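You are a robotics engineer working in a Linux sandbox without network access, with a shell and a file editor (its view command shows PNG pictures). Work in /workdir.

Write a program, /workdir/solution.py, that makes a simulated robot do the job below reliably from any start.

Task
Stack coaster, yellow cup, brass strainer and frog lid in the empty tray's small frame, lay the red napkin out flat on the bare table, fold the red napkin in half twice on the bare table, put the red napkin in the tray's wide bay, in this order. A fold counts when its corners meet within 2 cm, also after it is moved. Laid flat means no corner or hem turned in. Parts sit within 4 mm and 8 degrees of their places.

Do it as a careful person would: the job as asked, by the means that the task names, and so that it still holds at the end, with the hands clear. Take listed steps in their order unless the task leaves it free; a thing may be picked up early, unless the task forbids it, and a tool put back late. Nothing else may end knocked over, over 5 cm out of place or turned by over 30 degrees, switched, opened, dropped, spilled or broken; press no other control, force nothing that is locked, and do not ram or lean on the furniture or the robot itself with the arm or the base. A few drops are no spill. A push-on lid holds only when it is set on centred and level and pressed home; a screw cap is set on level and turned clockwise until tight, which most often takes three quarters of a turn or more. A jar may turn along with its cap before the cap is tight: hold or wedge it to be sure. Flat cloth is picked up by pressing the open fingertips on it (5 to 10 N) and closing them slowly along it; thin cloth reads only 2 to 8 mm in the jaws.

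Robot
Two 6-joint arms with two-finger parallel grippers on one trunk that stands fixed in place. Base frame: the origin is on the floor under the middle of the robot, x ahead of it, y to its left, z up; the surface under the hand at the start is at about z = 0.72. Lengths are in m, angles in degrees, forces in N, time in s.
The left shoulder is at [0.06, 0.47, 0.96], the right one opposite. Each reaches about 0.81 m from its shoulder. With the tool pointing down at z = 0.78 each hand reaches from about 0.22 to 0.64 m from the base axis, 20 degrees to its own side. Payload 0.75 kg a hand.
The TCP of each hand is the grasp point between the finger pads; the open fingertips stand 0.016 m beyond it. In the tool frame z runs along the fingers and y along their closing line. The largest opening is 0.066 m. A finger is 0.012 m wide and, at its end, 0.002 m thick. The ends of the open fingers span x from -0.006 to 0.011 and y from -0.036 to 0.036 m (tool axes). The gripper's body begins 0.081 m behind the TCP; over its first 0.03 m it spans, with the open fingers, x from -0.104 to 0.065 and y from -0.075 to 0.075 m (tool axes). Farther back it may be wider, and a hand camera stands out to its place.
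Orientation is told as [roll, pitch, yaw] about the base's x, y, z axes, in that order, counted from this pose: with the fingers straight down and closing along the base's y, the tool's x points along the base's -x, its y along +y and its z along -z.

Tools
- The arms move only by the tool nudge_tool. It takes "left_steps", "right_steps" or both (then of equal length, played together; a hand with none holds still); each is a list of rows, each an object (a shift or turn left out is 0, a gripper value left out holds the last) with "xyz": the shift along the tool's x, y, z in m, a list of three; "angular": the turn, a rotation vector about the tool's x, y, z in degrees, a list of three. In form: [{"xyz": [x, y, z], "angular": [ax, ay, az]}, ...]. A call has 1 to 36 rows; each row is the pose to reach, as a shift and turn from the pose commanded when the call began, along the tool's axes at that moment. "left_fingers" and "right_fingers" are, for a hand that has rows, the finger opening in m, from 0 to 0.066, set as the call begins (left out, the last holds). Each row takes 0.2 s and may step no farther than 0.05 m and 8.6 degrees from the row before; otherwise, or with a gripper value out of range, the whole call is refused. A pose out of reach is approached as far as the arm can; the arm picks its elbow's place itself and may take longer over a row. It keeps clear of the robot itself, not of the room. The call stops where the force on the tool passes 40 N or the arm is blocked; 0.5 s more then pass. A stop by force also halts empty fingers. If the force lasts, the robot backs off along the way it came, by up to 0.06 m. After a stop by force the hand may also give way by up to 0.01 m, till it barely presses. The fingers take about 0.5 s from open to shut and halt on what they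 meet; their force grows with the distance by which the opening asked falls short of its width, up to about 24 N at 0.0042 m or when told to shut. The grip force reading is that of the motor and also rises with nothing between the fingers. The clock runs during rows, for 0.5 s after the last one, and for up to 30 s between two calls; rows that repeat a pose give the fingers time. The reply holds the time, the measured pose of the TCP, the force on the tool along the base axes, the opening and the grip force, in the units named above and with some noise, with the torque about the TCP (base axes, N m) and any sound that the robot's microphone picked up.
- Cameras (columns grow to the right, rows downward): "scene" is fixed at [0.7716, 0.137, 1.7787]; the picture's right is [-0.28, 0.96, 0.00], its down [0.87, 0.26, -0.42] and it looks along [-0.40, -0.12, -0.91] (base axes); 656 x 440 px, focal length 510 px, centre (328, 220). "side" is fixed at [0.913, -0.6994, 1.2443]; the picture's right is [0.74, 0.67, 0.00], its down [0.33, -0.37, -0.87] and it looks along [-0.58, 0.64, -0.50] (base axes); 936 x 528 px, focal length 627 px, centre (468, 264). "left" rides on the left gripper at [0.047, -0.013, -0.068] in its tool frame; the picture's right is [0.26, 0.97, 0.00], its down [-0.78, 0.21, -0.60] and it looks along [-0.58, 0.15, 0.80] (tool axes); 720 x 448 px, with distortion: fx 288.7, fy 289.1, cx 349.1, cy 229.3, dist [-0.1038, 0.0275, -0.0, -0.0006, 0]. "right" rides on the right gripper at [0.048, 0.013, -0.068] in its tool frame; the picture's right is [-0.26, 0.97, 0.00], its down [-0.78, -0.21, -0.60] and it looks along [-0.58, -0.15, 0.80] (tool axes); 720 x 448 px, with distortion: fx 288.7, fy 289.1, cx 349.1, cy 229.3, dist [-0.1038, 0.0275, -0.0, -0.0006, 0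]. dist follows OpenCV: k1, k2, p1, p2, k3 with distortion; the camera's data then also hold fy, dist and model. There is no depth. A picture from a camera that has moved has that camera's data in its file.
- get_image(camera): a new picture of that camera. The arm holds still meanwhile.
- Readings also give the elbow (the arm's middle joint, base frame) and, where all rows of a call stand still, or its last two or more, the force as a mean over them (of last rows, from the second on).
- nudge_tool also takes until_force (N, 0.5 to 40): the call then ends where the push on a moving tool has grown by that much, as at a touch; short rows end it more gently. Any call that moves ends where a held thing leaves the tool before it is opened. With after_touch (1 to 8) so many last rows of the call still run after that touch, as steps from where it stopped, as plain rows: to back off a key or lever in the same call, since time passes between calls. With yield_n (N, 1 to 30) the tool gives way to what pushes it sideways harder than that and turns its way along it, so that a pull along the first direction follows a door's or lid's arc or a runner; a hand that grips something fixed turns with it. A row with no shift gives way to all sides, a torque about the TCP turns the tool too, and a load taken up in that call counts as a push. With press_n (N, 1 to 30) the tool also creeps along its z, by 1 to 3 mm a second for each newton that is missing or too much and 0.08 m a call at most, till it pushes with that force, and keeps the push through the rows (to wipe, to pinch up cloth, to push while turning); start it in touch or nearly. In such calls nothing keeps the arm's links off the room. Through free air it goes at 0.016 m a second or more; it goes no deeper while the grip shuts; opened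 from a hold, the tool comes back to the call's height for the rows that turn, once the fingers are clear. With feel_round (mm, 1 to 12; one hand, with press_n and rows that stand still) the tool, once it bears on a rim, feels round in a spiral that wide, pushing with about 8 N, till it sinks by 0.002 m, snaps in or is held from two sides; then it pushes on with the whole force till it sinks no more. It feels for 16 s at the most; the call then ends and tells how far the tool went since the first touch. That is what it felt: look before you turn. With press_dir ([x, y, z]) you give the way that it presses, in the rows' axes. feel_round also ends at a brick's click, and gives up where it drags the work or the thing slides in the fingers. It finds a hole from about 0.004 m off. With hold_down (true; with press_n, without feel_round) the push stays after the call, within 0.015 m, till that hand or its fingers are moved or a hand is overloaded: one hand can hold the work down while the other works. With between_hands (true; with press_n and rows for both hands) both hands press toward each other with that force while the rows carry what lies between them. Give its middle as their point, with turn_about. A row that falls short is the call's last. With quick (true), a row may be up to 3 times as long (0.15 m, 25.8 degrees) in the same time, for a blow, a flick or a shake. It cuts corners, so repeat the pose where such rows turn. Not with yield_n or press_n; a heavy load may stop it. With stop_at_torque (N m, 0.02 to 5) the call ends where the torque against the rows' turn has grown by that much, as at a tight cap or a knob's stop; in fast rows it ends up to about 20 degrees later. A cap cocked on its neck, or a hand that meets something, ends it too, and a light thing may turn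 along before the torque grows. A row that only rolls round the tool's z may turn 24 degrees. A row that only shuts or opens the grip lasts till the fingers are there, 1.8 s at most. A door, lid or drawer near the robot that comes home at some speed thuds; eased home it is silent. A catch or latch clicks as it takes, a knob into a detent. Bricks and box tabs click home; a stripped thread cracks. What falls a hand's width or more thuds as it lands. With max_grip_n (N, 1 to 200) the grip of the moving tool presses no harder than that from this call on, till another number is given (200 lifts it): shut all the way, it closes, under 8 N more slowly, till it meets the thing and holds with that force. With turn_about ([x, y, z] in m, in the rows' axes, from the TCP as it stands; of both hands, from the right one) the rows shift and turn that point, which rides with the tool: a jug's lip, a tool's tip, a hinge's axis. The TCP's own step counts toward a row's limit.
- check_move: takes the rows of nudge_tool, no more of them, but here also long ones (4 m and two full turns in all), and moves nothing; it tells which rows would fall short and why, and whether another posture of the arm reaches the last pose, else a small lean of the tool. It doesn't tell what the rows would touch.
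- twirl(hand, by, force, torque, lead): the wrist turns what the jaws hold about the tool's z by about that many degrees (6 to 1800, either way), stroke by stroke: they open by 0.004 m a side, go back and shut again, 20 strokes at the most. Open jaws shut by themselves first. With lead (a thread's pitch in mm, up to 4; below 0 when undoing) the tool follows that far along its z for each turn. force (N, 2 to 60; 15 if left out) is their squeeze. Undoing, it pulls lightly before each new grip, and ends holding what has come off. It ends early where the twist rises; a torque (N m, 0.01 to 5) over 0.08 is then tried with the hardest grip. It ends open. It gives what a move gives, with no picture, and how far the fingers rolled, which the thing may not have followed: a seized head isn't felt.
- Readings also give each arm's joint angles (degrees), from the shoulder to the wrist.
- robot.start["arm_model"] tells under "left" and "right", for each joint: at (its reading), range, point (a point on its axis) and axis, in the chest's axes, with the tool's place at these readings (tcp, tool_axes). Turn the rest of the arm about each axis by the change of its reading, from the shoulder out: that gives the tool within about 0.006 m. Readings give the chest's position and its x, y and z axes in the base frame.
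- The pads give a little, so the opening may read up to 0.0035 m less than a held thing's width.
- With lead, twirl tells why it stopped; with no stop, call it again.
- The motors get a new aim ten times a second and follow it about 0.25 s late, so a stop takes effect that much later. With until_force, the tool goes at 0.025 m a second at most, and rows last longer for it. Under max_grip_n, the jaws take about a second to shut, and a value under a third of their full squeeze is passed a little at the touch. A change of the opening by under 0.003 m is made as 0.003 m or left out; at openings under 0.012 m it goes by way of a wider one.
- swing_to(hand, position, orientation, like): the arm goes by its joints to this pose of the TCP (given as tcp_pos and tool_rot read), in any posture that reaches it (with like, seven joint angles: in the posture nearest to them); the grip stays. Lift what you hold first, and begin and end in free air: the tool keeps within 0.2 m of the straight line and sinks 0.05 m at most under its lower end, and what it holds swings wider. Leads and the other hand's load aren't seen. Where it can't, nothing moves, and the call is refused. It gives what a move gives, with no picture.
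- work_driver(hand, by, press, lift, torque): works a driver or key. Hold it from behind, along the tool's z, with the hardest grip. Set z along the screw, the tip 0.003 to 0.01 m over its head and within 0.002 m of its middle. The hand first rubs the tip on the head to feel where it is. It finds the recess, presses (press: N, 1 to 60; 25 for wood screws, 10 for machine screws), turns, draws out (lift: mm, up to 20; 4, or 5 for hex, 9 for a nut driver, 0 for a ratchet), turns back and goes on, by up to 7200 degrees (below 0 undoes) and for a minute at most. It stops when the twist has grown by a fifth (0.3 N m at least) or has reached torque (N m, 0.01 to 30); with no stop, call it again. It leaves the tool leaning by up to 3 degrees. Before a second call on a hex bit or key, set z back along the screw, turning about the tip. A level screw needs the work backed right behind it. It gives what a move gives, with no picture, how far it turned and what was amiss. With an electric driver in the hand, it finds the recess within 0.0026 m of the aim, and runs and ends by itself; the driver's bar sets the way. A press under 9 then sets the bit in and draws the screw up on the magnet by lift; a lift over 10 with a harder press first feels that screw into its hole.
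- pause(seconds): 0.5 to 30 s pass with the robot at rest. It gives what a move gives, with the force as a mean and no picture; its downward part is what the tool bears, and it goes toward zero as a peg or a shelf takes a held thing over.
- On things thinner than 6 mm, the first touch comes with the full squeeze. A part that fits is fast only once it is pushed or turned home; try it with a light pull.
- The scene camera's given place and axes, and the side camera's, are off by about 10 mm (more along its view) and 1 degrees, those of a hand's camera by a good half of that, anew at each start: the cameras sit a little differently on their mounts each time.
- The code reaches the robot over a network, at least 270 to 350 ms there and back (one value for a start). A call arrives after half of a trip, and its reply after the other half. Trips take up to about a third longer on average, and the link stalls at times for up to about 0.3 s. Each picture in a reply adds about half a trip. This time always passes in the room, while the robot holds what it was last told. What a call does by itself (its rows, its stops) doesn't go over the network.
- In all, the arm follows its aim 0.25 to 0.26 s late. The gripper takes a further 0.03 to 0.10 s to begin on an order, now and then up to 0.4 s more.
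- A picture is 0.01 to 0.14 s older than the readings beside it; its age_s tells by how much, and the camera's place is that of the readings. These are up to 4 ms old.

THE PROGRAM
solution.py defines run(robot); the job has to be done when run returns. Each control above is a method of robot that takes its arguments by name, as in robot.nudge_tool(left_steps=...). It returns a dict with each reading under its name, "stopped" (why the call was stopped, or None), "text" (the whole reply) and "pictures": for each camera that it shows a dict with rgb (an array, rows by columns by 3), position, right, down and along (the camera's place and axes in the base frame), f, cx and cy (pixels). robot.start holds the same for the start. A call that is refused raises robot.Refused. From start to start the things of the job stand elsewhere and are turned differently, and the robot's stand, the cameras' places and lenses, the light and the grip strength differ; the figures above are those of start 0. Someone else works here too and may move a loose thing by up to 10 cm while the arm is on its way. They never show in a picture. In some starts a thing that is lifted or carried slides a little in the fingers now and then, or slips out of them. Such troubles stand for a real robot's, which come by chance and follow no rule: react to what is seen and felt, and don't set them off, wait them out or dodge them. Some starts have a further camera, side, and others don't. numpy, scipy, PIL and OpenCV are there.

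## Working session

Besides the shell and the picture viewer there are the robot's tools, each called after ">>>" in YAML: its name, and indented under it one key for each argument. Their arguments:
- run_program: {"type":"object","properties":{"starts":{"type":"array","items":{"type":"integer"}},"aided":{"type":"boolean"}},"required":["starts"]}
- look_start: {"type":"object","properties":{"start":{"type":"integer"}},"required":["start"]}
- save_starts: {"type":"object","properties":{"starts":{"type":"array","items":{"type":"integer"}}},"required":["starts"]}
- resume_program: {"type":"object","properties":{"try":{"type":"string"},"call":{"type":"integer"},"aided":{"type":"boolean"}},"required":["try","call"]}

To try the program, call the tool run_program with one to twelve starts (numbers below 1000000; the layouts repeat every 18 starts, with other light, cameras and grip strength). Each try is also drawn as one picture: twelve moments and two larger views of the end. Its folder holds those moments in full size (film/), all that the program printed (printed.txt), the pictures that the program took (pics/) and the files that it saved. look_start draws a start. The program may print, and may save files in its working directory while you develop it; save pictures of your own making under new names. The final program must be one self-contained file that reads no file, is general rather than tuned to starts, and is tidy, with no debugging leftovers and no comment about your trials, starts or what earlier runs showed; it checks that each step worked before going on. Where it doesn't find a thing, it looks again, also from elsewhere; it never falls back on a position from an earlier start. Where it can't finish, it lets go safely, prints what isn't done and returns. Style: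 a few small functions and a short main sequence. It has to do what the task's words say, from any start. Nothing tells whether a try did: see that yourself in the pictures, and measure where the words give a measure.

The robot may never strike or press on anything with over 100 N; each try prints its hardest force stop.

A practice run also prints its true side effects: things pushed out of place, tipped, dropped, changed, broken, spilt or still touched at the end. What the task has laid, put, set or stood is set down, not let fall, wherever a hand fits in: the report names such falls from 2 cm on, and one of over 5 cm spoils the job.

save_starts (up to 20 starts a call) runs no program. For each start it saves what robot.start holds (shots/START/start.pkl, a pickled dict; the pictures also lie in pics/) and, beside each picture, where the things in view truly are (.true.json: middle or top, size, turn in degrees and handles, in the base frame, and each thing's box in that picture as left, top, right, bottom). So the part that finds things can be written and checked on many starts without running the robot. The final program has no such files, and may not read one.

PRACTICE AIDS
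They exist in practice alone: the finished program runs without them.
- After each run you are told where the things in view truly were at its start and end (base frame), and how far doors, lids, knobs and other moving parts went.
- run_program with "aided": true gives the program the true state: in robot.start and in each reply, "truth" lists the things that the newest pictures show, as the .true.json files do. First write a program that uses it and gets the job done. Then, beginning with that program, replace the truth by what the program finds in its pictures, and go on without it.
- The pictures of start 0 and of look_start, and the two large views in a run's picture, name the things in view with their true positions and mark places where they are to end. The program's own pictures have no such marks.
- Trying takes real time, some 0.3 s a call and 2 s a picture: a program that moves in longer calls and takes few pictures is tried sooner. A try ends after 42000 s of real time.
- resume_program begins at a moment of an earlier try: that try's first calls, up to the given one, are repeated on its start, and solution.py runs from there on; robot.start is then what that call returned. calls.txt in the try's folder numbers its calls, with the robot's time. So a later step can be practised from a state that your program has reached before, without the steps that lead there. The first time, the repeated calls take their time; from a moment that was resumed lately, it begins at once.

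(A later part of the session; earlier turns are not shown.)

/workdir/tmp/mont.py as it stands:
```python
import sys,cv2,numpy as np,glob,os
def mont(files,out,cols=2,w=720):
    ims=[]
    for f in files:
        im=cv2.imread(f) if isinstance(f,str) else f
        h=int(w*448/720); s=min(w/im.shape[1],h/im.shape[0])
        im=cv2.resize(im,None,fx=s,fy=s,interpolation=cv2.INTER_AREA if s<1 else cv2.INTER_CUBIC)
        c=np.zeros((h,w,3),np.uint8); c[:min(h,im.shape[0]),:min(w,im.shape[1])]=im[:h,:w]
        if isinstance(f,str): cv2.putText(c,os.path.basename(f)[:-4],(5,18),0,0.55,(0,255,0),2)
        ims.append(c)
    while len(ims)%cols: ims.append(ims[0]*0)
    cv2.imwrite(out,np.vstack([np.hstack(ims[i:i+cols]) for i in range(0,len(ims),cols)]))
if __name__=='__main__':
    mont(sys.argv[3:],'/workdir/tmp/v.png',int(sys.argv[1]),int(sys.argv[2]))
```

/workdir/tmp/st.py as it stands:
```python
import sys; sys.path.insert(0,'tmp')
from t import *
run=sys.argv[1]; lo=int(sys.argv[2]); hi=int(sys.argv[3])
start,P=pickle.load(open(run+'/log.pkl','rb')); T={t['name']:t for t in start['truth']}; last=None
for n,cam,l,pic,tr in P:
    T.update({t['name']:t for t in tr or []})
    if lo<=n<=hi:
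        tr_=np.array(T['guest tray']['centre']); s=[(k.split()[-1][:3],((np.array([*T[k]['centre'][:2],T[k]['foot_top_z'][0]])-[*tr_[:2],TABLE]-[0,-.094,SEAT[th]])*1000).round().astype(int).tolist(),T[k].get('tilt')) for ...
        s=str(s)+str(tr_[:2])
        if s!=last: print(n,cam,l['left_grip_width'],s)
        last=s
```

```bash
cd /workdir; cat src/c_vision.py; cat b.sh build.sh; cat dev/x47.py; cat dev/x44.py
```

```text
# ---------------------------------------------------------------- pictures

class Stand:
    """The scene camera's mount: its shift and turn from the given place."""

    SPREAD = np.array([.015] * 3 + [.025] * 3)
    side = "scene"

    def __init__(self):
        self.error, self.wood = np.zeros(6), None


class View:
    """One picture, and the way between its pixels and the base frame."""

    def __init__(self, picture, mount, others=()):
        self.rgb, self.mount = np.asarray(picture["rgb"]), mount
        axes = np.array([picture["right"], picture["down"], picture["along"]]).T
        self.given = frame(Rotation.from_matrix(axes).as_matrix(), picture["position"])
        self.lens = np.array([[picture["f"], 0, picture["cx"]],
                              [0, picture.get("fy", picture["f"]), picture["cy"]], [0, 0, 1.0]])
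        self.warp = np.array(picture.get("dist", np.zeros(5)), float)
        self.clear = np.ones(self.rgb.shape[:2], np.float32)
        if isinstance(mount, Arm):
            self.joints, self.width = mount.joints, mount.width
            self.given = np.linalg.inv(mount.read) @ self.given
        self.known = None
        self.mask_arms(others)
        soft = cv2.GaussianBlur(self.rgb.astype(np.float32), (0, 0), 0.7)
        logs = np.log(soft + 8)
        self.warmth = (soft[..., 0] - soft[..., 2]) / (soft.sum(2) + 10)
        self.tints = np.dstack([logs[..., 0] - logs[..., 1], logs[..., 1] - logs[..., 2], np.log(soft.mean(2) + 8)])
        if mount.wood is None:
            tints, seen = self.from_above(grid([.36, -.4], [.7, .3], .005), wood=0)
            bright = tints[seen][tints[seen][:, 2] > np.percentile(tints[seen][:, 2], 40)]
            mount.wood = np.median(bright, 0)

    def poses(self):
        """The poses of the hand, if any, and of the camera, with the mount's errors as now known."""
        error = self.mount.error
        if self.known is None or (self.known[0] != error).any():
            hand = self.mount.true_pose(self.joints, error) if isinstance(self.mount, Arm) else np.eye(4)
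            self.known = error.copy(), hand, hand @ nudged(self.given, error[-6:])
        return self.known[1:]

    hand = property(lambda self: self.poses()[0])
    pose = property(lambda self: self.poses()[1])

    def shows(self, point, within=9.0):
        """Whether a point falls on the picture; for a hand's camera, also whether it is this near."""
        near = norm(point - self.pose[:3, 3]) < within or isinstance(self.mount, Stand)
        return near and bool(np.all(np.abs(self.project(point) / self.clear.shape[::-1] - 0.5) < 0.55))

    def mask_arms(self, others):
        """Marks the pixels that the camera's own fingers or the other arms may cover."""
        eye = self.pose[:3, 3]
        if isinstance(self.mount, Arm):
            for side in (-1, 1):
                outline = [(x, side * (self.width / 2 + y), -back) for back, x0, x1, y1 in FINGER
                           for x in (x0, x1) for y in (-.002, y1)]
                pixels = self.project(apply(self.hand, outline)).astype(np.int32)
                cv2.fillConvexPoly(self.clear, cv2.convexHull(pixels), 0)
        for arm in others:
            for ball, radius in zip(*arm.outline()):
                if (ball - eye) @ self.pose[:3, 2] > 0.5 * norm(ball - eye):
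                    size = self.lens[0, 0] * (radius + 0.003) / ((ball - eye) @ self.pose[:3, 2])
                    cv2.circle(self.clear, self.project(ball).astype(int).tolist(), int(size), 0, -1)

    def without(self, *things):
        """The same picture with these things masked."""
        view = copy.copy(self)
        view.clear = self.clear.copy()
        for thing in things:
            pixels = self.project(apply(thing.pose, thing.hull * [1.1, 1.1, 1])).astype(np.int32)
            cv2.fillConvexPoly(view.clear, cv2.convexHull(pixels), 0)
        return view

    def project(self, points):
        """Pixels of points; those far outside the field of view stay far outside."""
        seen = (np.asarray(points) - self.pose[:3, 3]) @ self.pose[:3, :3]
        depth = np.maximum(seen[..., 2], 1e-3)
        x, y = seen[..., 0] / depth, seen[..., 1] / depth
        k1, k2, p1, p2, k3 = self.warp
        r = np.minimum(x * x + y * y, 4)
        gain = 1 + r * (k1 + r * (k2 + r * k3))
        u = x * gain + 2 * p1 * x * y + p2 * (r + 2 * x * x)
        v = y * gain + 2 * p2 * x * y + p1 * (r + 2 * y * y)
        return np.stack([u, v], -1) * self.lens[[0, 1], [0, 1]] + self.lens[:2, 2]

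    def rays(self, pixels):
        pixels = np.asarray(pixels, float).reshape(-1, 1, 2)
        flat = cv2.undistortPointsIter(pixels, self.lens, self.warp, None, None, (3, 30, 1e-9))[:, 0]
        return unit(np.c_[flat, np.ones(len(flat))] @ self.pose[:3, :3].T)

    def ground(self, pixels, height=0.0):
        """Where the pixels' rays meet a level plane this high over the table."""
        rays, eye = self.rays(pixels), self.pose[:3, 3]
        return eye + rays * ((TABLE + height - eye[2]) / np.minimum(rays[:, 2], -1e-3))[:, None]

    def from_above(self, points, wood=None):
        """The tints at a grid of points, less those of the table's wood, and which points are in sight.

        Tints are the logs of red over green, of green over blue and of the brightness.
        """
        pixels = self.project(points)
        return sample(self.tints, pixels) - (self.mount.wood if wood is None else wood), sample(self.clear, pixels) > .99


# A finger's outline: distance from its tip, extent along the tool's x, thickness.
FINGER = ((-.002, -.008, .008, .004), (.02, -.011, .013, .014), (.045, -.018, .018, .03), (.07, -.024, .021, .035))


def sample(image, pixels):
    pixels = np.clip(pixels, -9, 9999).astype(np.float32)
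    return cv2.remap(image, pixels[..., 0], pixels[..., 1], cv2.INTER_LINEAR)


def grid(low, high, cell, height=0.0):
    x, y = np.meshgrid(np.arange(low[0], high[0], cell), np.arange(low[1], high[1], cell), indexing="ij")
    return np.dstack([x, y, np.full(x.shape, TABLE + height)])


def adjust(terms, unknowns, scale, rounds=3):
    """Robust least squares on the errors of the unknowns. A term is a function and what it depends on."""
    slots = [(holder, k) for holder in unknowns for k in np.flatnonzero(holder.SPREAD)]
    spread = np.array([holder.SPREAD[k] for holder, k in slots])
    for _ in range(rounds):
        normal, slope = np.eye(len(slots)), np.array([holder.error[k] for holder, k in slots]) / spread
        for misses, *holders in terms:
            base, columns = misses(), []
            used = [i for i, (holder, _) in enumerate(slots) if holder in holders]
            for i in used:
                holder, k = slots[i]
                holder.error[k] += 1e-3 * spread[i]
                columns.append((misses() - base) / 1e-3)
                holder.error[k] -= 1e-3 * spread[i]
            weighted = np.reshape(columns, (len(used), len(base))) / (scale ** 2 + base ** 2) / 4
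            normal[np.ix_(used, used)] += weighted @ np.reshape(columns, weighted.shape).T
            slope[used] += weighted @ base
        for (holder, k), step in zip(slots, np.linalg.solve(normal, slope) * spread):
            holder.error[k] -= step


# ---------------------------------------------------------------- things of known shape

class Thing:
    """A thing of the job: its outline, its colour and where it is thought to be."""

    # How freely a fit may shift and turn it.
    LYING = np.array([.03, .03, 0, 0, 0, .2])
    LOOSE = np.array([.004, .004, .004, .06, .06, .03])

    def __init__(self, name, rings, colour, height, contrast=lambda warmth, *tints: warmth):
        """rings: half length, half width, corner radius and height of its sections, in mm.

        colour tells how like it the tints are at that height; contrast falls across its outline.
        """
        self.name, self.colour, self.height, self.contrast = name, colour, height, contrast
        self.half = np.max(rings, 0)[:2] / 1000
        self.corner = max(rings)[2] / 1000
        self.round = self.corner >= self.half.max()
        angles = np.radians(np.concatenate([np.linspace(0, 90, 9) + 90 * k for k in range(4)]))
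        signs = np.repeat([[1, 1], [-1, 1], [-1, -1], [1, -1]], 9, 0)
        self.hull = np.vstack([np.c_[signs * [a - r, b - r] + r * np.c_[np.cos(angles), np.sin(angles)], [z] * 36]
                               for a, b, r, z in rings]) / 1000
        self.put(np.eye(4))

    def put(self, pose, spread=LYING):
        self.seat, self.error = pose, np.zeros(6)
        self.SPREAD = spread * [1, 1, 1, 1, 1, not self.round]

    @property
    def pose(self):
        return nudged(self.seat, self.error)

    @property
    def place(self):
        return self.pose[:3, 3]

    @property
    def yaw(self):
        return heading(self.pose[:3, 0])

    def spot(self, view, low, high, cell=0.003, yaw=None):
        """The best match of its colour and outline in an area: the pose and a score up to 1."""
        rim = self.half.max() * 1.5
        points = grid(np.array(low[:2]) - rim, np.array(high[:2]) + rim, cell, self.height)
        tints, seen = view.from_above(points)
        likeness = np.clip(self.colour(*np.moveaxis(tints, -1, 0)), 0, 1).astype(np.float32) * seen
        reach = np.arange(-int(rim / cell), int(rim / cell) + 1) * cell
        offsets, edge = np.dstack(np.meshgrid(reach, reach, indexing="ij")), len(reach) // 2
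        best = (None, -1)
        turns = np.arange(-45, 45 if self.half[0] == self.half[1] else 135, 6) if yaw is None else [yaw - 5, yaw, yaw + 5]
        for yaw in [0] if self.round else turns:
            beyond = np.abs(offsets @ level([0, 0, 0], yaw)[:2, :2]) - self.half + self.corner
            out = norm(np.maximum(beyond, 0)) - self.corner
            inner, outer = (out <= 0).astype(np.float32), ((out > .004) & (out < .013)).astype(np.float32)
            inside, around, shown = (cv2.filter2D(image, -1, part / part.sum())[edge:-edge, edge:-edge] for image, part
                                     in ((likeness, inner), (likeness, outer), (seen.astype(np.float32), outer)))
            score = inside - around - (1 - shown) / 2
            at = np.unravel_index(score.argmax(), score.shape)
            if score[at] > best[1]:
                best = level(at_height(points[edge:, edge:][at], 0), yaw), score[at]
        return best

    def edges(self, view, reach):
        """A term that tells how far its outline lies from the edges seen within reach pixels, and their share."""
        away = apply(self.pose, self.hull) - view.pose[:3, 3]
        corners = self.hull[cv2.convexHull((away[:, :2] / -away[:, 2:] * 1000).astype(np.float32), returnPoints=False)[:, 0]]
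        sides = np.roll(corners, -1, 0) - corners
        run = np.r_[0, np.cumsum(norm(sides))]
        marks = np.linspace(0, run[-1], 48 if self.half.max() < .05 else 120, endpoint=False)
        index = np.searchsorted(run, marks, "right") - 1
        points = corners[index] + unit(sides[index]) * (marks - run[index])[:, None]
        pixels = view.project(apply(self.pose, points))
        outward = unit(view.project(apply(self.pose, points + unit(sides[index]) * 1e-4)) - pixels) @ [[0, 1], [-1, 0]]
        steps = np.arange(-reach, reach + 0.1, 0.5)
        lines = pixels[:, None] + outward[:, None] * steps[:, None]
        image = self.contrast(sample(view.warmth, lines), *np.moveaxis(sample(view.tints, lines) - view.mount.wood, -1, 0))
        fall = -ndimage.gaussian_filter1d(image, 2, order=1) * (sample(view.clear, lines) > .99)
        peak = np.argmax(fall * np.exp(-0.5 * (steps / reach) ** 2), 1).clip(1, len(steps) - 2)
        before, top, after = (fall[np.arange(len(peak)), peak + k] for k in (-1, 0, 1))
        offset = steps[peak] + 0.25 * np.clip((before - after) / np.minimum(before - 2 * top + after, -1e-9), -1, 1)
        shown = sample(view.clear, lines[:, ::max(1, len(steps) // 2)]).min(1) > .99
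        good = shown & (top > 0.004)
        points, outward, found = points[good], outward[good], (pixels + outward * offset[:, None])[good]
        share = np.sum(good & (np.abs(offset) < 1.5)) / max(shown.sum(), 0.4 * len(good))
        return (lambda: dot(view.project(apply(self.pose, points)) - found, outward), view.mount, self), share

    def fit(self, views, reaches=(16, 10, 6, 4, 3)):
        """Moves it onto its edges in the pictures. Tells the share of its visible outline that matches."""
        for reach in reaches:
            adjust([self.edges(view, reach)[0] for view in views], [self], max(reach / 5, 0.6), rounds=2)
        return np.mean([self.edges(view, 4)[1] for view in views])


def turned(*profile):
    """The sections of a round thing from its radii and heights."""
    return [(radius, radius, radius, height) for radius, height in profile]


def band(value, low, high, soft):
    return np.minimum(value - low, high - value) / soft + 0.5


def near_frog(red, yellow):
    return ndimage.maximum_filter(ndimage.uniform_filter(1.0 * ((red < -.17) & (yellow > .3)), 3), 13)


TRAY = Thing("tray", [(95, 140, 8.5, 5), (95, 140, 8.5, 14), (92.6, 137.6, 8.5, 0)],
             lambda red, yellow, light: np.minimum(band(red, .09, .45, .08), band(yellow, .08, .6, .08)), .012)
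DISH = Thing("dish", [(86, 86, 21, 19), (75, 75, 21, 0)],
             lambda red, yellow, light: np.maximum(red / .5, band(yellow, .12, .6, .1)), .02)
COASTER = Thing("coaster", [(40 - inset, 27 - inset, 2.6 - inset, z) for inset, z in
                            ((2.5, 0), (.7, .7), (0, 2.5), (0, 11.5), (.7, 13.3), (2.5, 14))] + turned((24, 17)),
                lambda red, yellow, light: np.minimum(-light / .5, band(red - yellow, .06, .35, .08)), .01,
                lambda warmth, red, yellow, light: (red - yellow) / 2 - light / 40)
CUP = Thing("cup", turned((26.2, 50), (27.6, 48), (27.3, 20), (25.5, 14), (20, 4)),
            lambda red, yellow, light: np.minimum((yellow - .4) / .3, 1 - near_frog(red, yellow)), .035)
STRAINER = Thing("strainer", turned((26.2, 31.5), (26.2, 24), (19, 0)),
                 lambda red, yellow, light: np.min([(yellow + light.clip(0)) / .25, (.75 - yellow) / .15,
                                                    1 - near_frog(red, yellow)], 0), .025,
                 lambda warmth, red, yellow, light: warmth + .3 * light.clip(0))
BORE = Thing("strainer's bore", turned((19.6, 32)), None, .032, lambda warmth, red, yellow, light: -light / 3)
LID = Thing("lid", turned((26.4, 9.6), (26.4, 6)),
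            lambda red, yellow, light: np.minimum(yellow / .4, near_frog(red, yellow)), .01)
PARTS = (COASTER, CUP, STRAINER, LID)
THINGS = (TRAY, DISH, *PARTS)
#!/bin/sh
cd /workdir; ./build.sh dev/st.py dev/pt.py dev/log3.py dev/var.py dev/x44.py "$@"
#!/bin/sh
# usage: build.sh [dev main]; without argument: the final program
cd /workdir
if [ -n "$1" ]; then cat src/*.py dev/hooks.py "$@" > solution.py; else cat src/*.py > solution.py; fi
python3 -m py_compile solution.py && wc -l solution.py
cat src/*.py | grep -oE "^(def|class) \w+|^[A-Za-z_]+ =" | sort | uniq -d | sed "s/^/DUPLICATE /"

def draw_down(rig, slack):
    line = rig.left.tip - rig.right.tip
    held = {arm: shifted(arm.pose, unit(line) * slack * side / 2) for arm, side in zip(rig.arms, (1, -1))}
    (ahead, height, tilt), yaw, end = DRAW[0], wrap(heading(line) - 90), easiest_end(rig, held)
    first, last = at_height(rig.right.tip + line / 2, height), end + [ahead, 0, height]
    def L(tag,pic=False):
        c=tc()[HAS['o1']]; h=np.array([rig.left.tip]*2+[rig.right.tip]*2)
        if pic:
            for a in rig.arms: rig.look(a)
        log('RES  d',tag,'T-B',mm((c[1::2]-c[::2])[:,:2]),'y',mm((c-h)[:,1]),'x',mm((c-h)[:,0]),'z',mm(c[:,2]-TABLE),mm([norm(h[0]-h[2])])); return (c[1::2]-c[::2])[:,1].mean()
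    def St(prof): return [carried(held,end+[a,s,h],0,t) for (a,h,t),s in zip(DRAW,prof)]
    def up(prof): rig.steer(carried(held,end+[.03,0,.08],0,20),carried(held,end+[.12,prof[0]/2,.145],0,10),St(prof)[0],give=RIDGE,speed=.1)
    def down(tag,prof,pic=False):
        L(tag+' hang',pic); S=St(prof); rig.steer(*S[1:3],give=RIDGE,speed=.06); L(tag+' mid ',pic); rig.steer(*S[3:],give=RIDGE,speed=.06); return L(tag+' END ')
    rig.steer(lifted(held, .03), give=RIDGE, speed=0.08)
    rig.steer(lifted(held, height - .005), give=RIDGE, speed=0.08)
    rig.steer(*[carried(held, first + (last - first) * share ** 2, yaw * (1 - share), tilt * share)
                for share in (.25, .5, .75, 1)], give=RIDGE, speed=0.1)
    PR={'0':np.zeros(6),'e':.035*np.array([1,1,.3,0,0,0]),'l':.07*np.array([1,1,.76,.52,.26,0])}; res={}
    low,high=lane(rig.room,end[0],SIDE/2+.012)
    for k,p in PR.items(): p-=np.clip(end[1]+p[0]-high,0,max(end[1]-low,0))
    res['0']=down('0',PR['0'],True)
    for k in P.get('order','el'):
        try: up(PR[k]); res[k]=down(k,PR[k])
        except Trouble as e: log('RES  d',k,e)
    k=min(res,key=lambda k:abs(res[k]-6)); up(PR[k]); down(k,PR[k])
    DBG('down', end)
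    rig.stay(rig.arms, grip=.025)
    rig.steer({arm: shifted(arm.pose, [-.012, 0, .03]) for arm in rig.arms}, speed=0.05)
    rig.steer(lifted(now(rig.arms), .05), give=FREE)
def run(robot):
    P.update(popq() if robot.start['t']>1 else variant(robot)); log('RES P',P)
    R,rig,tag,X=begin(robot,P.get('force')); HAS.update(rig=rig,o1=X.get('o1'))
    try:
        if tag is None:
            survey(rig)
            for p in PARTS: stack(rig,p)
            park(rig); rig.look(); log('RES final',[trel(p)[:2] for p in PARTS]); sv('stacked'); tag='stacked'
        if tag in('stacked','laid'): lay_out(rig); fold_once(rig); tag='t1'
        if tag=='t1':
            if not overview(rig).fills(.283,.143,.035): raise Trouble('F1')
            fold_again(rig)
            if not overview(rig).fills(.145,.14,.04): raise Trouble('F2')
        try: stow(rig)
        finally: look_over(rig); h_stow(0,rig)
    except Trouble as e: log('RES Trouble',e); tc()
    except Exception: log('RES Error',traceback.format_exc()[-600:])
    dump(R)
```

```bash
cd /workdir; ls runs/215_start141/pics; cat runs/215_start141/dev.txt | head -20; echo; cat runs/215_start159/dev.txt | cut -c1-220| tail -30; cat runs/215_start159/calls.txt | cut -c1-200 | tail -12; cat tmp/p5.py; cat tmp/lib.py
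```

```text
000_left.json
000_left.png
000_right.json
000_right.png
000_scene.json
000_scene.png
000_side.json
000_side.png
002_scene.json
002_scene.png
005_left.json
005_left.png
007_left.json
007_left.png
012_right.json
012_right.png
016_left.json
016_left.png
020_right.json
020_right.png
023_side.json
023_side.png
RES P {'lay': 7, 'pics': 0, 'tilt': 6, 'order': 'le'}
   ease 0.0 ['hd-70 t0>0', 'hd70 t0>0']
#1 t=4.8 rt=3 20 {'left_fingers': 0.066, 'right_fingers': 0.066} l:[0.1601, 0.2204, 0.9858][0.5, -0.4, -70.0] F[1.4, -4.8, 1.3] w0.0659 r:[0.1605, -0.2209, 0.9865][-0.2, -0.1, 69.6] F[3.9, 7.0, 3.5] w0.0659  
   miss l [ 0.3  0.3 -0.2]
   miss r [ 0.6 -0.9  0.5]
#2 pic {'camera': 'scene'}
   ease 0.0 ['hd0 t0>0']
#3 t=10.2 rt=7 18 {} l:[0.3708, 0.3853, 0.9717][-0.2, 0.9, -0.2] F[-5.4, 1.0, -1.4] w0.0659  
   miss l [-1.5 -0.8 -4.3]
#4 pic {'camera': 'left'}
   ease 0.0 ['hd-30 t20>-30']
#5 t=13.9 rt=11 10 {} l:[0.4217, 0.2618, 0.9493][0.2, -19.8, -29.9] F[-6.1, 4.3, 0.0] w0.0659  
   miss l [0.  1.5 0.2]
#6 pic {'camera': 'left'}
   ease 0.0 ['hd-70 t0>0']
#7 t=19.0 rt=15 18 {'left_fingers': 0.066} l:[0.1624, 0.2208, 0.9856][0.8, -0.3, -70.0] F[0.4, -1.1, -4.1] w0.0659  
   miss l [ 2.6  0.8 -0.4]
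   ease 0.5 ['hd53 t35>53']
#8 t=25.2 rt=19 26 {} r:[0.4569, 0.0667, 0.945][0.1, -35.2, 53.7] F[1.2, 1.6, 2.9] w0.0659  
   miss r [-1.2  4.  -1.6]

   ease 0.0 ['hd-30 t15>-30', 'hd20 t20>-160']
#23 t=50.5 rt=45 18 {} l:[0.4346, 0.0563, 0.8359][0.3, -15.1, -30.3] F[-7.6, 8.1, 0.7] w0.0659 r:[0.4721, -0.2359, 0.8645][-0.1, 20.0, 19.5] F[-12.7, -7.7, -0.6] w0.0659  
   miss l [ 0.4 -0.5 -0.9]
   miss r [ 0.2  0.1 -1.2]
#24 pic {'camera': 'left'}
#25 pic {'camera': 'right'}
   ease 0.3 ['hd-11 t29>-8']
   ease 0.0 ['hd33 t30>33']
   ease 0.2 ['hd75 t28>66']
   ease 0.0 ['hd-1 t37>24']
#26 t=65.0 rt=79 19 {'left_fingers': 0.066} l:[0.5713, 0.3267, 0.8005][18.6, -32.4, -8.7] F[0.3, -0.6, 3.3] w0.0659  
   miss l [-5.1  4.5 -1.6]
#27 pic {'camera': 'left'}
#28 t=68.7 rt=82 11 {'left_fingers': 0.0} l:[0.626, 0.3326, 0.7557][18.9, -33.0, -9.5] F[-4.1, 2.2, 3.3] w0.0  
   miss l [ 2.7 -4.9  1.1]
#29 t=70.4 rt=83 4 {'press_n': 4, 'press_dir': [0.5236864610367215, -0.307121743050559, 0.7946248960814286]} l:[0.6282, 0.3321, 0.7522][19.1, -33.5, -9.8] F[-7.1, 2.6, 8.8] w0.0  ['left_mean force: [-6.8, 2.21, 7.04]', '
#30 t=73.7 rt=90 12 {'press_n': 4, 'press_dir': [0.5311249810755592, -0.3088898823054127, 0.7889824428254629]} l:[0.5984, 0.286, 0.7526][-0.3, -31.8, -7.8] F[8.3, 1.5, 6.6] w0.0  
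   miss l [12.4  7.6 -1.2]
   ease 0.0 ['hd-10 t31>-7']
#31 t=75.3 rt=92 4 {} l:[0.5825, 0.2746, 0.7687][0.0, -29.0, -9.2] F[8.7, -3.2, -6.9] w0.0  
   miss l [-16.8 -11.9 -24.3]
   ease 0.0 ['hd-70 t0>0', 'hd70 t0>0']
#32 t=81.8 rt=95 27 {'left_fingers': 0.066, 'right_fingers': 0.066} l:[0.1596, 0.22, 0.9889][1.8, -1.1, -66.6] F[0.8, -1.2, -4.2] w0.0659 r:[0.1661, -0.2203, 0.9865][-1.5, 0.0, 67.6] F[3.4, 6.8, 0.4] w0.0659  
#33 t=82.8 rt=96 1 {'left_fingers': 0.066, 'right_fingers': 0.066} l:[0.1589, 0.22, 0.9889][1.8, -1.1, -66.7] F[0.7, -2.1, -4.7] w0.0659 r:[0.166, -0.2207, 0.9863][-1.5, 0.0, 67.6] F[2.5, 6.7, 1.1] w0.0659  ['left_mean f
   miss l [-1.3 -0.4  0.8]
   miss r [ 0.  -1.8 -0.2]
#34 pic {'camera': 'scene'}
RES  STRAIN 8.1 ['hd-90 t6>-50']
RES Trouble no clear way for the arms
#35 pic {'camera': 'side'}
24 50.9 s get_image
25 51.4 s get_image
26 65.0 s nudge_tool
27 65.3 s get_image
28 68.7 s nudge_tool
29 70.4 s nudge_tool
30 73.7 s nudge_tool
31 75.3 s nudge_tool
32 81.8 s nudge_tool
33 82.8 s nudge_tool
34 83.1 s get_image
35 84.6 s get_image
from lib import *
run=glob.glob('/workdir/runs/'+sys.argv[1])[0]
rig,V,T=loadrun(run); view=V[0]
for thing, low, high in ((TRAY, [.2, 0], [.65, .6]), (DISH, [.2, -.6], [.75, 0])):
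    pose,s=thing.spot(view,low,high,cell=.004); thing.put(pose); print(thing.name,pose[:2,3],s)
for n,part in NAMES.items():
    if part in PARTS:
        pose,s=part.spot(view,[TRAY.place[0] - .14, DISH.place[1] + .13], TRAY.place + [.35, .02, 0]); c=np.array(T[n]['centre'])
        t=view.from_above(grid(c[:2]-.018,c[:2]+.018,.003,part.height))[0].reshape(-1,3)
        print(n,pose[:2,3],round(s,2),c,np.percentile(t,[10,50,90],0).T.round(2).tolist())
        cv2.fillConvexPoly(view.clear, cv2.convexHull(view.project(apply(pose, part.hull)).astype(np.int32)), 0)
import sys; sys.path.insert(0,"/workdir/tmp")
import pickle,sys,json,glob,time
for f in sorted(glob.glob('/workdir/src/*.py')): exec(compile(open(f).read(),f,'exec'))
np.set_printoptions(precision=3,suppress=True,linewidth=200)
def truth(n):
    T={}
    for f in glob.glob(f'/workdir/shots/{n}/pics/*.true.json'):
        for t in json.load(open(f))['things']: T[t['name']]=t
    if 'guest tray' not in T: b=T["tray's wide bay"]['top']; T['guest tray']=dict(centre=[b[0],b[1]-.044,.728],yaw=-90.,foot_top_z=[.72,.736])
    return T
def startof(n): return pickle.load(open(f'/workdir/shots/{n}/start.pkl','rb'))
def furnish_true(room,T):
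    t=np.array(T['guest tray']['centre']); d=T['bamboo dish']
    room.put('tray',t,[.095,.14,.008]); room.put('stack',[t[0],t[1]-.0915,.775],[.026,.026,.055])
    room.put('dish',d['centre'],[.086,.086,.011],d['yaw']); room.put('crate',[t[0]+.115+.2,t[1]+.04+.2,.875],[.2,.2,.155])
NAMES={'guest tray':TRAY,'bamboo dish':DISH,'wooden coaster':COASTER,'yellow guest cup':CUP,'brass strainer':STRAINER,'frog lid':LID}
def tpose(t):
    return level([*t['centre'][:2],t['foot_top_z'][0] if 'foot_top_z' in t else TABLE],t['yaw']+90)
def draw(view,things,im=None,s=1):
    im=cv2.resize(view.rgb[...,::-1].copy(),None,fx=s,fy=s,interpolation=cv2.INTER_CUBIC) if im is None else im
    for th in things:
        p=view.project(apply(th.pose,th.hull))
        if np.abs(p).max()<3000: cv2.polylines(im,[cv2.convexHull(((p+.5)*s*16-8).astype(np.int32))],True,(0,255,0),1,cv2.LINE_AA,4)
    return im
from mont import mont
from PIL import Image
class Fake:
    def __init__(s,start): s.start=start
def loadrun(run):
    start,P=pickle.load(open(run+'/log.pkl','rb')); rig=Rig(Fake(start)); V=[]; T={t['name']:t for t in start.get('truth',[])}
    F=sorted([f for f in glob.glob(run+'/pics/*.png') if '/000_' not in f],key=lambda f:int(f.split('/')[-1].split('_')[0]))[-len(P):]
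    for (n,cam,last,pic,tr),f in zip(P,F):
        for a in rig.arms: a.note(last)
        T.update({t['name']:t for t in tr or []})
        m=rig.stand if cam=='scene' else getattr(rig,cam,None)
        if m is None: continue
        v=View({**pic,'rgb':np.array(Image.open(f).convert('RGB'))},m,[a for a in rig.arms if a is not m]); v.n=n; v.f=f; v.T=dict(T); V.append(v)
    return rig,V,T
def loadcal(run,state):
    """views with the calibration of a saved state; each view keeps both hands' poses"""
    S=pickle.load(open(state,'rb')); start,P=pickle.load(open(run+'/log.pkl','rb')); start=dict(start); start['arm_model']=S['model']; rig=Rig(Fake(start)); V=[]
    for a,e,w in zip((*rig.arms,rig.stand),S['err'],S['woods']): a.error,a.wood=e,w
    for th,p in zip(THINGS,S['poses']): th.put(p)
    rig.room.boxes,rig.room.edge=S['boxes'],S['edge']; T={}
    F=sorted([f for f in glob.glob(run+'/pics/*.png') if '/000_' not in f],key=lambda f:int(f.split('/')[-1].split('_')[0]))[-len(P):]
    for (n,cam,last,pic,tr),f in zip(P,F):
        for a in rig.arms: a.note(last)
        T.update({t['name']:t for t in tr or []})
        m=rig.stand if cam=='scene' else getattr(rig,cam,None)
        if m is None: continue
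        v=View({**pic,'rgb':np.array(Image.open(f).convert('RGB'))},m,[a for a in rig.arms if a is not m]); v.n=n; v.f=f; v.T=dict(T); v.hands=[(a.pose,a.width) for a in rig.arms]; V.append(v)
    return rig,V
def statefor(run,tag='stacked'):
    """the state file saved in this run"""
    L=open(run+'/dev.txt').read().split('\n'); i=[k for k,l in enumerate(L) if l.startswith('RES state '+tag)][0]
    import re; t=float(re.search(r't=([\d.]+)',[l for l in L[:i] if l.startswith('#') and ' t=' in l][-1])[1]); n=int(L[i].split()[-1])
    return [f for f in glob.glob(f'/workdir/states/{t:.1f}_*.pkl') if pickle.load(open(f,'rb'))['n']==n][0]
```

```bash
cd /workdir; cat dev/hooks.py | cut -c1-260; cat dev/log3.py | cut -c1-300; cat dev/st.py dev/pt.py dev/var.py | cut -c1-240
```

```text
# ---- dev hooks
import sys, re, pickle, os, time, builtins, traceback
np.set_printoptions(precision=4,suppress=True,linewidth=200)
T0=time.time(); LOGF=open('dev.txt','w')
def log(*a):
    print(*a,file=LOGF); LOGF.flush()
class Spy:
    def __init__(s,robot):
        s.r=robot; s.start=robot.start; s.Refused=robot.Refused; s.n=0; s.T={}; s.last=robot.start; s.see(robot.start); s.pics=[]
    def see(s,r):
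        for t in r.get('truth',[]) or []: s.T[t['name']]=t
    def nudge_tool(s,**k):
        s.n+=1; r=s.r.nudge_tool(**k); s.see(r); s.last=r
        hs=[h for h in ('left','right') if h+'_steps' in k]
        log(f"#{s.n} t={r['t']} rt={time.time()-T0:.0f}",len(k[hs[0]+'_steps']),{a:b for a,b in k.items() if 'steps' not in a},*[f"{h[0]}:{r[h+'_tcp_pos']}{r[h+'_tool_rot']} F{r[h+'_force']} w{r[h+'_grip_width']}" for h in hs],r['stopped'] or '',[l for l in r[
        return r
    def get_image(s,**k):
        s.n+=1; r=s.r.get_image(**k); s.see(r); log(f'#{s.n} pic',k)
        s.pics.append((s.n,k['camera'],{a:b for a,b in s.last.items() if a not in('pictures','arm_model')},{a:b for a,b in r['pictures'][k['camera']].items() if a!='rgb'},r.get('truth')))
        return r
    def __getattr__(s,a):
        def f(**k):
            s.n+=1; r=getattr(s.r,a)(**k); log(f'#{s.n}',a,r['text'][:300] if a=='check_move' else ''); return r
        return f
def load_cal(rig,run):
    for arm in rig.arms:
        p=pickle.load(open(f'/workdir/{run}/p2_{arm.side}.pkl','rb'))[0]
        arm.error=np.r_[p[:6],p[18:21],p[6:12]]
        arm.error[4]+=p[16]*0.0
def nap(R,*cams):
    for c in cams or ['scene']: R.get_image(camera=c)
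    t=R.T['red napkin']; log('NAP',t['own_corners'],t['lies_open'],t['top_z']); return np.array(t['own_corners'])
JL=[]
_move=Rig.move
def _spy_move(self,*st,**k):
    pre={a:(a.joints.copy(),a.play.copy()) for a in st[0]}; ok=_move(self,*st,**k)
    for a,g in st[-1].items():
        log('   miss',a.side[0],((a.tip-g[:3,3])*1000).round(1))
    return ok
Rig.move=_spy_move
def devrig(robot,run='runs/003_start0',start=0):
    R=Spy(robot)
    if 'arm_model' not in R.start:
        log('no arm model'); R.start=dict(R.start); R.start['arm_model']=pickle.load(open(f'/workdir/shots/{start}/start.pkl','rb'))['arm_model']
    rig=Rig(R)
    if run: load_cal(rig,run)
    import glob,json
    T={t['name']:t for f in glob.glob(f'/workdir/shots/{start}/pics/*.true.json') for t in json.load(open(f))['things']}
    t=np.array(T['guest tray']['centre']); d=T['bamboo dish']; room=rig.room
    room.put('tray',t,[.095,.14,.008]); room.put('stack',[t[0],t[1]-.0915,.775],[.026,.026,.055])
    room.put('dish',d['centre'],[.086,.086,.011],d['yaw']); room.put('crate',[t[0]+.115+.2,t[1]+.04+.2,.875],[.2,.2,.155])
    return R,rig
def diag(c,i):
    d=unit(unit((c[i-1]-c[i])*[1,1,0])+unit((c[(i+1)%4]-c[i])*[1,1,0])); return d
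def sides(c): return (norm((c-np.roll(c,-1,0))[:,:2])*1000).round(), (norm((c-np.roll(c,2,0))[:2,:2])*1000).round()
def hview(R,arm): return View(R.get_image(camera=arm.side)['pictures'][arm.side],arm)
def redpts(v,h=.002):
    t=v.tints-v.mount.wood; m=((t[...,0]-t[...,1]>.3)&(v.rgb[...,0]>50)&(t[...,1]<.05)).astype(np.uint8); m=cv2.morphologyEx(m,cv2.MORPH_OPEN,np.ones((3,3)))
    cs=cv2.findContours(m,cv2.RETR_EXTERNAL,cv2.CHAIN_APPROX_NONE)[0]
    return v.ground(max(cs,key=cv2.contourArea)[:,0],h)
def popq():
    L=open('/workdir/dev/q.txt').read().strip().split('\n'); open('/workdir/dev/q.txt','w').write('\n'.join(L[1:])+'\n'); log('RES Q',L[0]); return eval(L[0])
EDGE=.011; FLOOR={'left':.0005,'right':.005}
def cpose(p,yaw,lean):
    g=hand_pose(np.zeros(3),yaw,lean); return shifted(g,np.array(p)-apply(g,[EDGE,0,0]))
def spose(a,corner,yaw,lean,bite,z=0):
    for le in np.arange(lean,61,2.):
        inn=min(.017,.003/np.tan(np.radians(max(le,1))))
        g=cpose(at_height(np.array([corner[0],corner[1],0])+toward(yaw)*(bite-inn),FLOOR[a.side]+z),yaw,le)
        if norm(apply(g,[0,0,-.216])-a.shoulder)<.572: return g
    log('RES FAR',a.side,corner,yaw,z); return g
def up(G,z): return {a:shifted(g,UP*z) for a,g in G.items()}
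def dsweep(R,rig,G,w=.05,press=6,pic=False,**k):
    rig.move(up(G,.06),up(G,.02),grip=w); rig.move(up(G,-.001),speed=.05,free=False)
    for a,g in G.items():
        d0=(a.tip-g[:3,3])*1000
        rig.press(a,press,3); d1=(a.tip-g[:3,3])*1000
        if pic: R.get_image(camera=a.side)
        rig.press(a,press,2,0)
        log('RES sweep',a.side,d0.round(),d1.round(),((a.tip-g[:3,3])*1000).round(),'w',a.width)
        if pic: R.get_image(camera=a.side)
    return all(a.width>.0006 for a in G)
def pair(rig,mid,psi,half,z,lean,bite=.023,spread=45):
    """poses that put the held corners at mid +- half across heading psi"""
    mid=np.array([mid[0],mid[1],0]); le=lean if np.ndim(lean) else (lean,lean)
    return {a:spose(a,mid+s*half*toward(psi+90),psi-s*spread,l,bite,z) for a,s,l in zip(rig.arms,(1,-1),le)}
def seecorner(R,a,guess,yaw,h=.004,r=.05):
    P=redpts(hview(R,a),h); P=P[norm((P-guess)[:,:2])<r]; p=P[np.argmin(P@toward(yaw))]; log('RES see',a.side,((p-guess)*1000).round()[:2]); return p
def scenepts(R):
    return redpts(View(R.get_image(camera='scene')['pictures']['scene'],Stand()))
def span(rig): return norm(rig.left.tip-rig.right.tip)
def rpose(a,p,yaw,lean):
    """nearest pose in reach"""
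    best=None
    for dy in (0,10,-10,20,-20,30,-30,40,-40):
        for le in np.arange(lean,50,3.):
            g=hand_pose(p,yaw+dy,le)
            if norm(apply(g,[0,0,-.216])-a.shoulder)<.57:
                cost=abs(dy)+1.2*(le-lean)
                if best is None or cost<best[0]: best=(cost,g)
                break
    if best is None: log('RES FAR',a.side,p); return g
    return best[1]
def tips(rig,mid,psi,half,z,lean,spread=45):
    return {a:rpose(a,at_height(np.array([*mid[:2],0])+s*half*toward(psi+90),z+FLOOR[a.side]),psi-s*spread,lean) for a,s in zip(rig.arms,(1,-1))}
def spread4(c): return (max(norm(a-b) for a in c for b in c)*1000).round(), ((c-c.mean(0))*1000).round().tolist()
def tilted0(tip,yaw,to,tilt):
    """heading yaw, fingers tilted toward heading `to`"""
    return frame(turn(-toward(to+90)*np.radians(tilt))@hand_pose(tip,yaw)[:3,:3],tip)
def mm(v): return (np.asarray(v)*1000).round().astype(int).tolist()
def loc(v,psi): return mm(np.asarray(v)@level([0,0,0],psi)[:3,:3])
def show(P):
    z=P[:3,2]; return f"hd{heading(P[:3,1])-90:.0f} t{np.degrees(np.arccos(min(1,-z[2]))):.0f}>{heading(z):.0f}"
_ease=Rig.ease
def _spy_ease(self,st,*a,**k):
    e,w=_ease(self,st,*a,**k); log('RES  STRAIN' if w>.003 and sys._getframe(1).f_code.co_name=='steer' else '   ease',round(w*1000,1),[show(p) for p in e[-1].values()]); return e,w
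Rig.ease=_spy_ease
def rolled(a,low,h,tilt,w,cam=1):
    """lower fingertip at low, pointing toward heading h"""
    v=toward(h)*np.cos(np.radians(tilt))+UP*np.sin(np.radians(tilt))
    return tilted(np.array(low)+v*(w/2+.002),h+90*cam,h,tilt)
NAMES={'guest tray':TRAY,'bamboo dish':DISH,'wooden coaster':COASTER,'yellow guest cup':CUP,'brass strainer':STRAINER,'frog lid':LID}

TN={v:k for k,v in NAMES.items()}; SPY=[]
def tfoot(th):
    t=SPY[0].T.get(TN[th]); return np.array([*t['centre'][:2],t['foot_top_z'][0]]) if t else np.full(3,np.nan)
def trel(th):
    """true foot relative to the true seat"""
    t=SPY[0].T.get(TN[th]); return mm(tfoot(th)-tfoot(TRAY)-[0,-.094,SEAT[th]]),t.get('tilt'),round(wrap(t['yaw']+90,180),1) if th is COASTER else ''
def wrapfn(name,after):
    f=globals()[name]
    def g(*a,**k):
        try: r=f(*a,**k)
        except Trouble as e: log('RES',name,'Trouble',e); raise
        try: after(r,*a,**k)
        except Exception: log('RES hookerr',traceback.format_exc()[-300:])
        return r
    globals()[name]=g
def dump(R): pickle.dump(({k:v for k,v in R.start.items() if k!='pictures'},R.pics),open('log.pkl','wb'))
def h_draw(r,rig,heap,site): c=tc(); log('RES heap',mm(c-site),tn())
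wrapfn('draw_out',h_draw)
def rectof(o):
    (_,wh,a)=cv2.minAreaRect(o.rim[:,:2].astype(np.float32)); c=o.corners(); return mm(sorted(wh)),round(wrap(a,90)),round(o.area/wh[0]/wh[1],2),mm(norm(c-np.roll(c,1,0)))
_lo=look_over
def look_over(rig): HAS['view']=_lo(rig); return HAS['view']
def h_over(r,rig,h=None):
    HAS['ol']=r; log('RES  overview',round(r.area,4),*rectof(r),tn())
wrapfn('overview',h_over)
def h_close(r,rig,corners,w):
    c=tc(False); log('RES  close',r and [(a.side[0],nearest(c,t[0]),mm(t[0]-c[nearest(c,t[0])]),round(t[1])) for a,t in r.items()])
wrapfn('close_ups',h_close)
def h_sweep(r,rig,goals):
    c=tc()
    log('RES  sweep',r,[(a.side[0],a.width,show(g),mm(a.tip-g[:3,3]),[mm((p-a.tip)@a.pose[:3,:3]) for p in c if norm(p-a.tip)<.05]) for a,g in goals.items()])
wrapfn('sweep',h_sweep)
def h_spread(r,rig,site,half): c=tc(); log('RES  spread',*sides(c),mm(c[:,2]-TABLE),tn(),half,[a.width for a in rig.arms])
wrapfn('spread',h_spread)
def h_trail(r,rig,site): log('RES  curled',r)
wrapfn('trails_curled',h_trail)
def sv(t,**X):
    save(HAS['rig'],t,o1=HAS.get('o1'),**X)
    if P.get('stop')==t: raise Trouble('stop')
def h_lay(r,rig):
    r=HAS['ol'].corners(); c=tc(False); o=[nearest(c,p) for p in r]; HAS['o1']=[o[k] for k in (0,3,1,2)]; c=c[o]
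    log('RES laid',o,mm(norm(c-np.roll(c,1,0))),mm(norm(c-np.roll(c,2,0))[:2]),mm(c[:,2]-TABLE),tn()); shot()
TOPS=[]
def top(view,mid,h=.003,r=.16):
    x,y=np.meshgrid(np.arange(r,-r,-r/150),np.arange(r,-r,-r/150),indexing='ij'); pts=np.dstack([x+mid[0],y+mid[1],0*x+TABLE+h])
    im=sample(view.rgb,view.project(pts)).copy(); TOPS.append(im); cv2.imwrite(f'top{len(TOPS):02d}.png',im[...,::-1])
def shot(): top(HAS['view'],HAS['ol'].middle)
def mtilt(a): return round(float(np.degrees(np.arcsin(a.pose[2,1]))),1)
def DBG(n,*a):
    rig=HAS['rig']
    if n=='before':
        goals,w=a; ax=unit(goals[rig.left][:3,1]*[1,1,0]); HAS['ax']=ax=ax*np.sign(ax[0]+ax[1]); c=HAS['c0']=tc(); L,R_=rig.arms; HAS['tl']={x:[mtilt(x)] for x in rig.arms}
        HAS['own']=own=(L,L,R_,R_) if abs(ax[0])>.7 else [max(rig.arms,key=lambda x:goals[x][0,3])]*4; log('RES  before',mm([(c[i]-goals[x][:3,3])@ax for i,x in zip(HAS['o1'],own)]))
    if n=='stage':
        for x in rig.arms: HAS['tl'][x].append(mtilt(x))
        log('RES   st',[mm((x.tip-g[:3,3])@g[:3,:2]) for x,g in a[0].items()])
    if n=='land': log('RES   land',a[0].side[0],mm((a[0].tip-a[1][:3,3])@a[1][:3,:3]),mtilt(a[0]))
    if n=='drawn': log('RES  drawn',a[0].side[0],mm(a[1]))
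    if n=='grips': log('RES  grips',a[0],mm([a[1],norm(a[2][0]-a[2][1])]))
    if n=='down': HAS['end']=a[0]; log('RES  down',a[0][:2].round(3),mm([norm(rig.left.tip-rig.right.tip)]),[show(x.pose) for x in rig.arms],[x.width for x in rig.arms])
def h_f1(r,rig):
    c=tc(); o=HAS['o1']; log('RES F1',r,'T-B left',mm(c[o[1]]-c[o[0]]),'right',mm(c[o[3]]-c[o[2]])); shot()
def h_pl(r,rig,goals,*_):
    c=tc(); ax=HAS['ax']; o=HAS['o1']; log('RES  tilts',*HAS['tl'].values())
    log('RES pinch',[round(a.width*1000,1) for a in rig.arms],'hand',mm([(a.tip-g[:3,3])@ax for a,g in goals.items()]),'moved',mm((c-HAS['c0'])[o]@ax),'now',mm([(c[i]-x.tip)@ax for i,x in zip(o,HAS['own'])]))
wrapfn('pinch_line',h_pl)
_DBG=DBG
def EU(end,p): return mm(np.asarray(p)@end.axes.T)
def O4(c): o=HAS['o1']; return c[[o[0],o[1],o[3],o[2]]]   # bottom to top in the packet
def held_idx(end): return slice(2,4) if end.side>0 else slice(0,4)
def pics(rig,*arms):
    if P.get('pics',1):
        for a in arms: SPY[0].get_image(camera=a.side)
def DBG(n,*a):
    rig=HAS['rig']; _DBG(n,*a)
    if n=='end': end=a[0]; c=HAS['c0']=O4(tc()); log('RES end',end.side,mm(end.corner[:2]),round(end.yaw),EU(end,c-end.corner))
    if n=='closing': pics(rig,a[0])
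    if n=='crease': log('RES  crease',EU(a[0],a[1]-a[0].corner)[:2])
    if n=='pinched': end,A=a; c=O4(tc()); log('RES  pinched',A.width,show(A.pose),EU(end,A.tip-end.corner),'moved',EU(end,(c-HAS['c0'])[held_idx(end)]))
    if n=='sight': end,s=a; c=O4(tc(False)); log('RES  sight',s is not None and (EU(end,s-end.corner)[:2],[EU(end,p-s) for p in c if norm(p-s)<.05]))
    if n=='slide': end,B=a; c=O4(tc()); log('RES  slide',show(B.pose),jj(B),EU(end,lowtip(B)-end.corner),EU(end,c[held_idx(end)]-end.corner)); pics(rig,B)
    if n=='far':
        far=a[0]; c=O4(tc()); o=far.corner; log('RES  far',mm(o[:2]),'c',EU(far,c-o),'tips',[EU(far,x.tip-o) for x in rig.arms],[show(x.pose) for x in rig.arms],[x.width for x in rig.arms])
    if n=='off': c=O4(tc()); o=at_height(c[:2].mean(0),0); log('RES  off',mm(o[:2]),mm(c-o),'tip',mm(a[0].tip-o))
    if n=='carry':
        c=O4(tc()); L=rig.left; log('RES  carry',a[0],L.width,show(L.pose),mm(L.tip-TRAY.place),[inhand(L,p) for p in c])
        if P.get('pics',1): SPY[0].get_image(camera='scene')
    if n=='taken':
        end,r=a; B=rig.arms[::end.side][1]; c=O4(tc()); pics(rig,B); log('RES  taken',r,[x.width for x in rig.arms],[inhand(B,p) for p in c[2 if end.side>0 else 0:]],r and mm([*end.bite[:2],end.span,end.ear]))
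    if n=='hem': c=tc(False); log('RES  hem',a[0] and [(nearest(c,t[0]),int(1000*norm(t[0]-c[nearest(c,t[0])]))) for t in a[0].values()],mm((c-lay_site(rig.room))[:,:2]))
def h_room(r,rig): log('RES room',fin(tc()),mm(tc(False).mean(0)-TRAY.place))
wrapfn('make_room',h_room)
def h_drag(r,rig,p,by): log('RES  tow',mm(p[:2]),mm(by[:2]),mm(tc()[:,:2]))
wrapfn('tow',h_drag)
def fin(c): c=O4(c); return f"3D {wide(c)} xy {wide(c*[1,1,0])} {mm(c-at_height(c.mean(0),0))}"
def h_f2(r,rig): log('RES F2',r,fin(tc())); shot()
def h_stow(r,rig):
    top(HAS['view'],apply(TRAY.pose,[0,.02,0]),.01); c=tc(); t=SPY[0].T['red napkin']; g=(TRAY.place-tfoot(TRAY))*[1,1,0]; bay=apply(TRAY.pose,[0,.044,0])
    b=(np.array(t['corners'])+g-bay)[:,:2]; log('RES STOW',fin(c),'box',mm(b.min(0)),mm(b.max(0)),tn())
def staged(name,hook,tag):
    wrapfn(name,hook); f=globals()[name]
    def g(rig,*a):
        r=f(rig,*a)
        sv(tag,args=a)
        return r
    globals()[name]=g
staged('lay_out',h_lay,'laid'); staged('fold_once',h_f1,'t1'); staged('fold_again',h_f2,'t2')
# ---- states and cloth logging
def skey(r): return f"/workdir/states/{r['t']:.1f}_{r['left_joint angles'][0]:.0f}_{r['right_joint angles'][1]:.0f}.pkl"
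def save(rig,tag,**extra):
    R=SPY[0]; rig.send({a:[{"xyz":[0,0,0]}] for a in rig.arms},None,{}); M=(*rig.arms,rig.stand)
    pickle.dump(dict(err=[a.error for a in M],poses=[th.pose for th in THINGS],boxes=rig.room.boxes,edge=rig.room.edge,woods=[a.wood for a in M],model=R.start['arm_model'],n=R.n,tag=tag,extra=extra,floor=[a.floor for a in rig.arms],play=[a.
    log('RES state',tag,R.n)
def begin(robot,force=None):
    R=Spy(robot); SPY.append(R)
    if R.start['t']<1: return R,Rig(R),None,{}
    import glob
    key=lambda f:np.array([float(x) for x in f.split('/')[-1][:-4].split('_')])
    fs=sorted(glob.glob('/workdir/states/*.pkl'),key=lambda f:np.abs(key(f)-key(skey(R.start))).sum())
    if force: fs=glob.glob(f'/workdir/states/{force}*.pkl')
    log('state file',fs[0],skey(R.start))
    S=pickle.load(open(fs[0],'rb')); R.start=dict(R.start); R.start['arm_model']=S['model']; rig=Rig(R); R.n=S['n']
    for a,e,w in zip((*rig.arms,rig.stand),S['err'],S['woods']): a.error,a.wood=e,w
    for th,p in zip(THINGS,S['poses']): th.put(p)
    for a,p,s in zip(rig.arms,S.get('play',[]),S.get('sent',[])):
        if not force: a.play,a.sent=p,s
    for a,f in zip(rig.arms,S.get('floor',[])): a.floor=f
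    rig.room.boxes,rig.room.edge=S['boxes'],S['edge']
    return R,rig,S['tag'],S['extra']
HAS={}
def tc(pic=True):
    """true corners in the model's frame"""
    R=SPY[0]
    if pic:
        if HAS.get('side',True):
            try: R.get_image(camera='side')
            except Exception: HAS['side']=False; R.n-=0
        if not HAS.get('side',True): R.get_image(camera='scene')
    if 'red napkin' not in R.T: return np.zeros((4,3))
    g=(TRAY.place-tfoot(TRAY))*[1,1,0]
    return np.array(R.T['red napkin']['own_corners'])+np.nan_to_num(g)
def tn(): t=SPY[0].T.get('red napkin',{}); return t.get('lies_open'),t.get('top_z')
def sloc(st,v): v=np.asarray(v); return mm([v@st.along,v@st.across,v[2]])
def nearest(c,p): return int(np.argmin(norm((c-p)[:,:2])))
def wide(c): return int(max(norm(a-b) for a in c for b in c)*1000)
TOPS=[]
def top(view,mid,h=.003,r=.16):
    x,y=np.meshgrid(np.arange(r,-r,-r/150),np.arange(r,-r,-r/150),indexing='ij'); pts=np.dstack([x+mid[0],y+mid[1],0*x+TABLE+h])
    im=sample(view.rgb,view.project(pts)).copy(); TOPS.append(im); cv2.imwrite(f'top{len(TOPS):02d}.png',im[...,::-1])
def pointing(tip,h,slope,roll): return hand_pose(tip,h,90-slope)@frame(turn(UP*np.radians(roll)))
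def shovel(low,h,slope,roll,w=OPEN):
    return pointing(np.array(low)+(toward(h)*np.sin(np.radians(slope))+UP*np.cos(np.radians(slope)))*(w/2+.002),h,slope,roll)
def lowtip(a): return min([apply(a.pose,[0,s*(a.width/2+.002),0]) for s in (1,-1)],key=lambda q:q[2])
def inhand(a,p): return mm((p-a.tip)@a.pose[:3,:3])
def jj(a): return np.degrees(a.joints[3:]).round().astype(int).tolist()
def scoop(R,rig,a,edge,h,slope,roll,Q,idx):
    """edge: point on the hem where the finger goes in"""
    F=lambda d,z,w=OPEN:{a:shovel(edge+toward(h)*d+UP*z,h,slope,roll,w)}; back=Q.get('back',.012); c0=tc(False); z=Q.get('zc',-.002)
    rel=lambda:((lowtip(a)-edge)@level([0,0,0],h)[:3,:3]*1000).round(1).tolist(); L=[]
    rig.move(F(-back,.03),speed=.06); rig.move(F(-back,.012),speed=.04); rig.move(F(-back,z),speed=.02,free=False); L.append(rel())
    for d in Q.get('ds',(.008,.024)):
        rig.move(F(d,z),speed=Q.get('speed',.03),free=False); R.get_image(camera=a.side); L.append((rel(),mm((tc(False)-c0)[idx])))
    rig.stay([a],grip=0,max_grip_n=200); c=tc(); log('RES scoop',a.side[0],*L); log('RES   w',a.width,'tip',loc(a.tip-edge,h),'moved',mm((c-c0)[idx]),'in',[inhand(a,p) for p in c[idx]],jj(a))
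VAR=dict(lay=[7],pics=[0],tilt=[6],order=["el","le"])
def variant(robot):
    r=np.random.default_rng(int(robot.start['pictures']['scene']['rgb'].sum())); return {k:v[int(r.integers(len(v)))] for k,v in VAR.items()}
```

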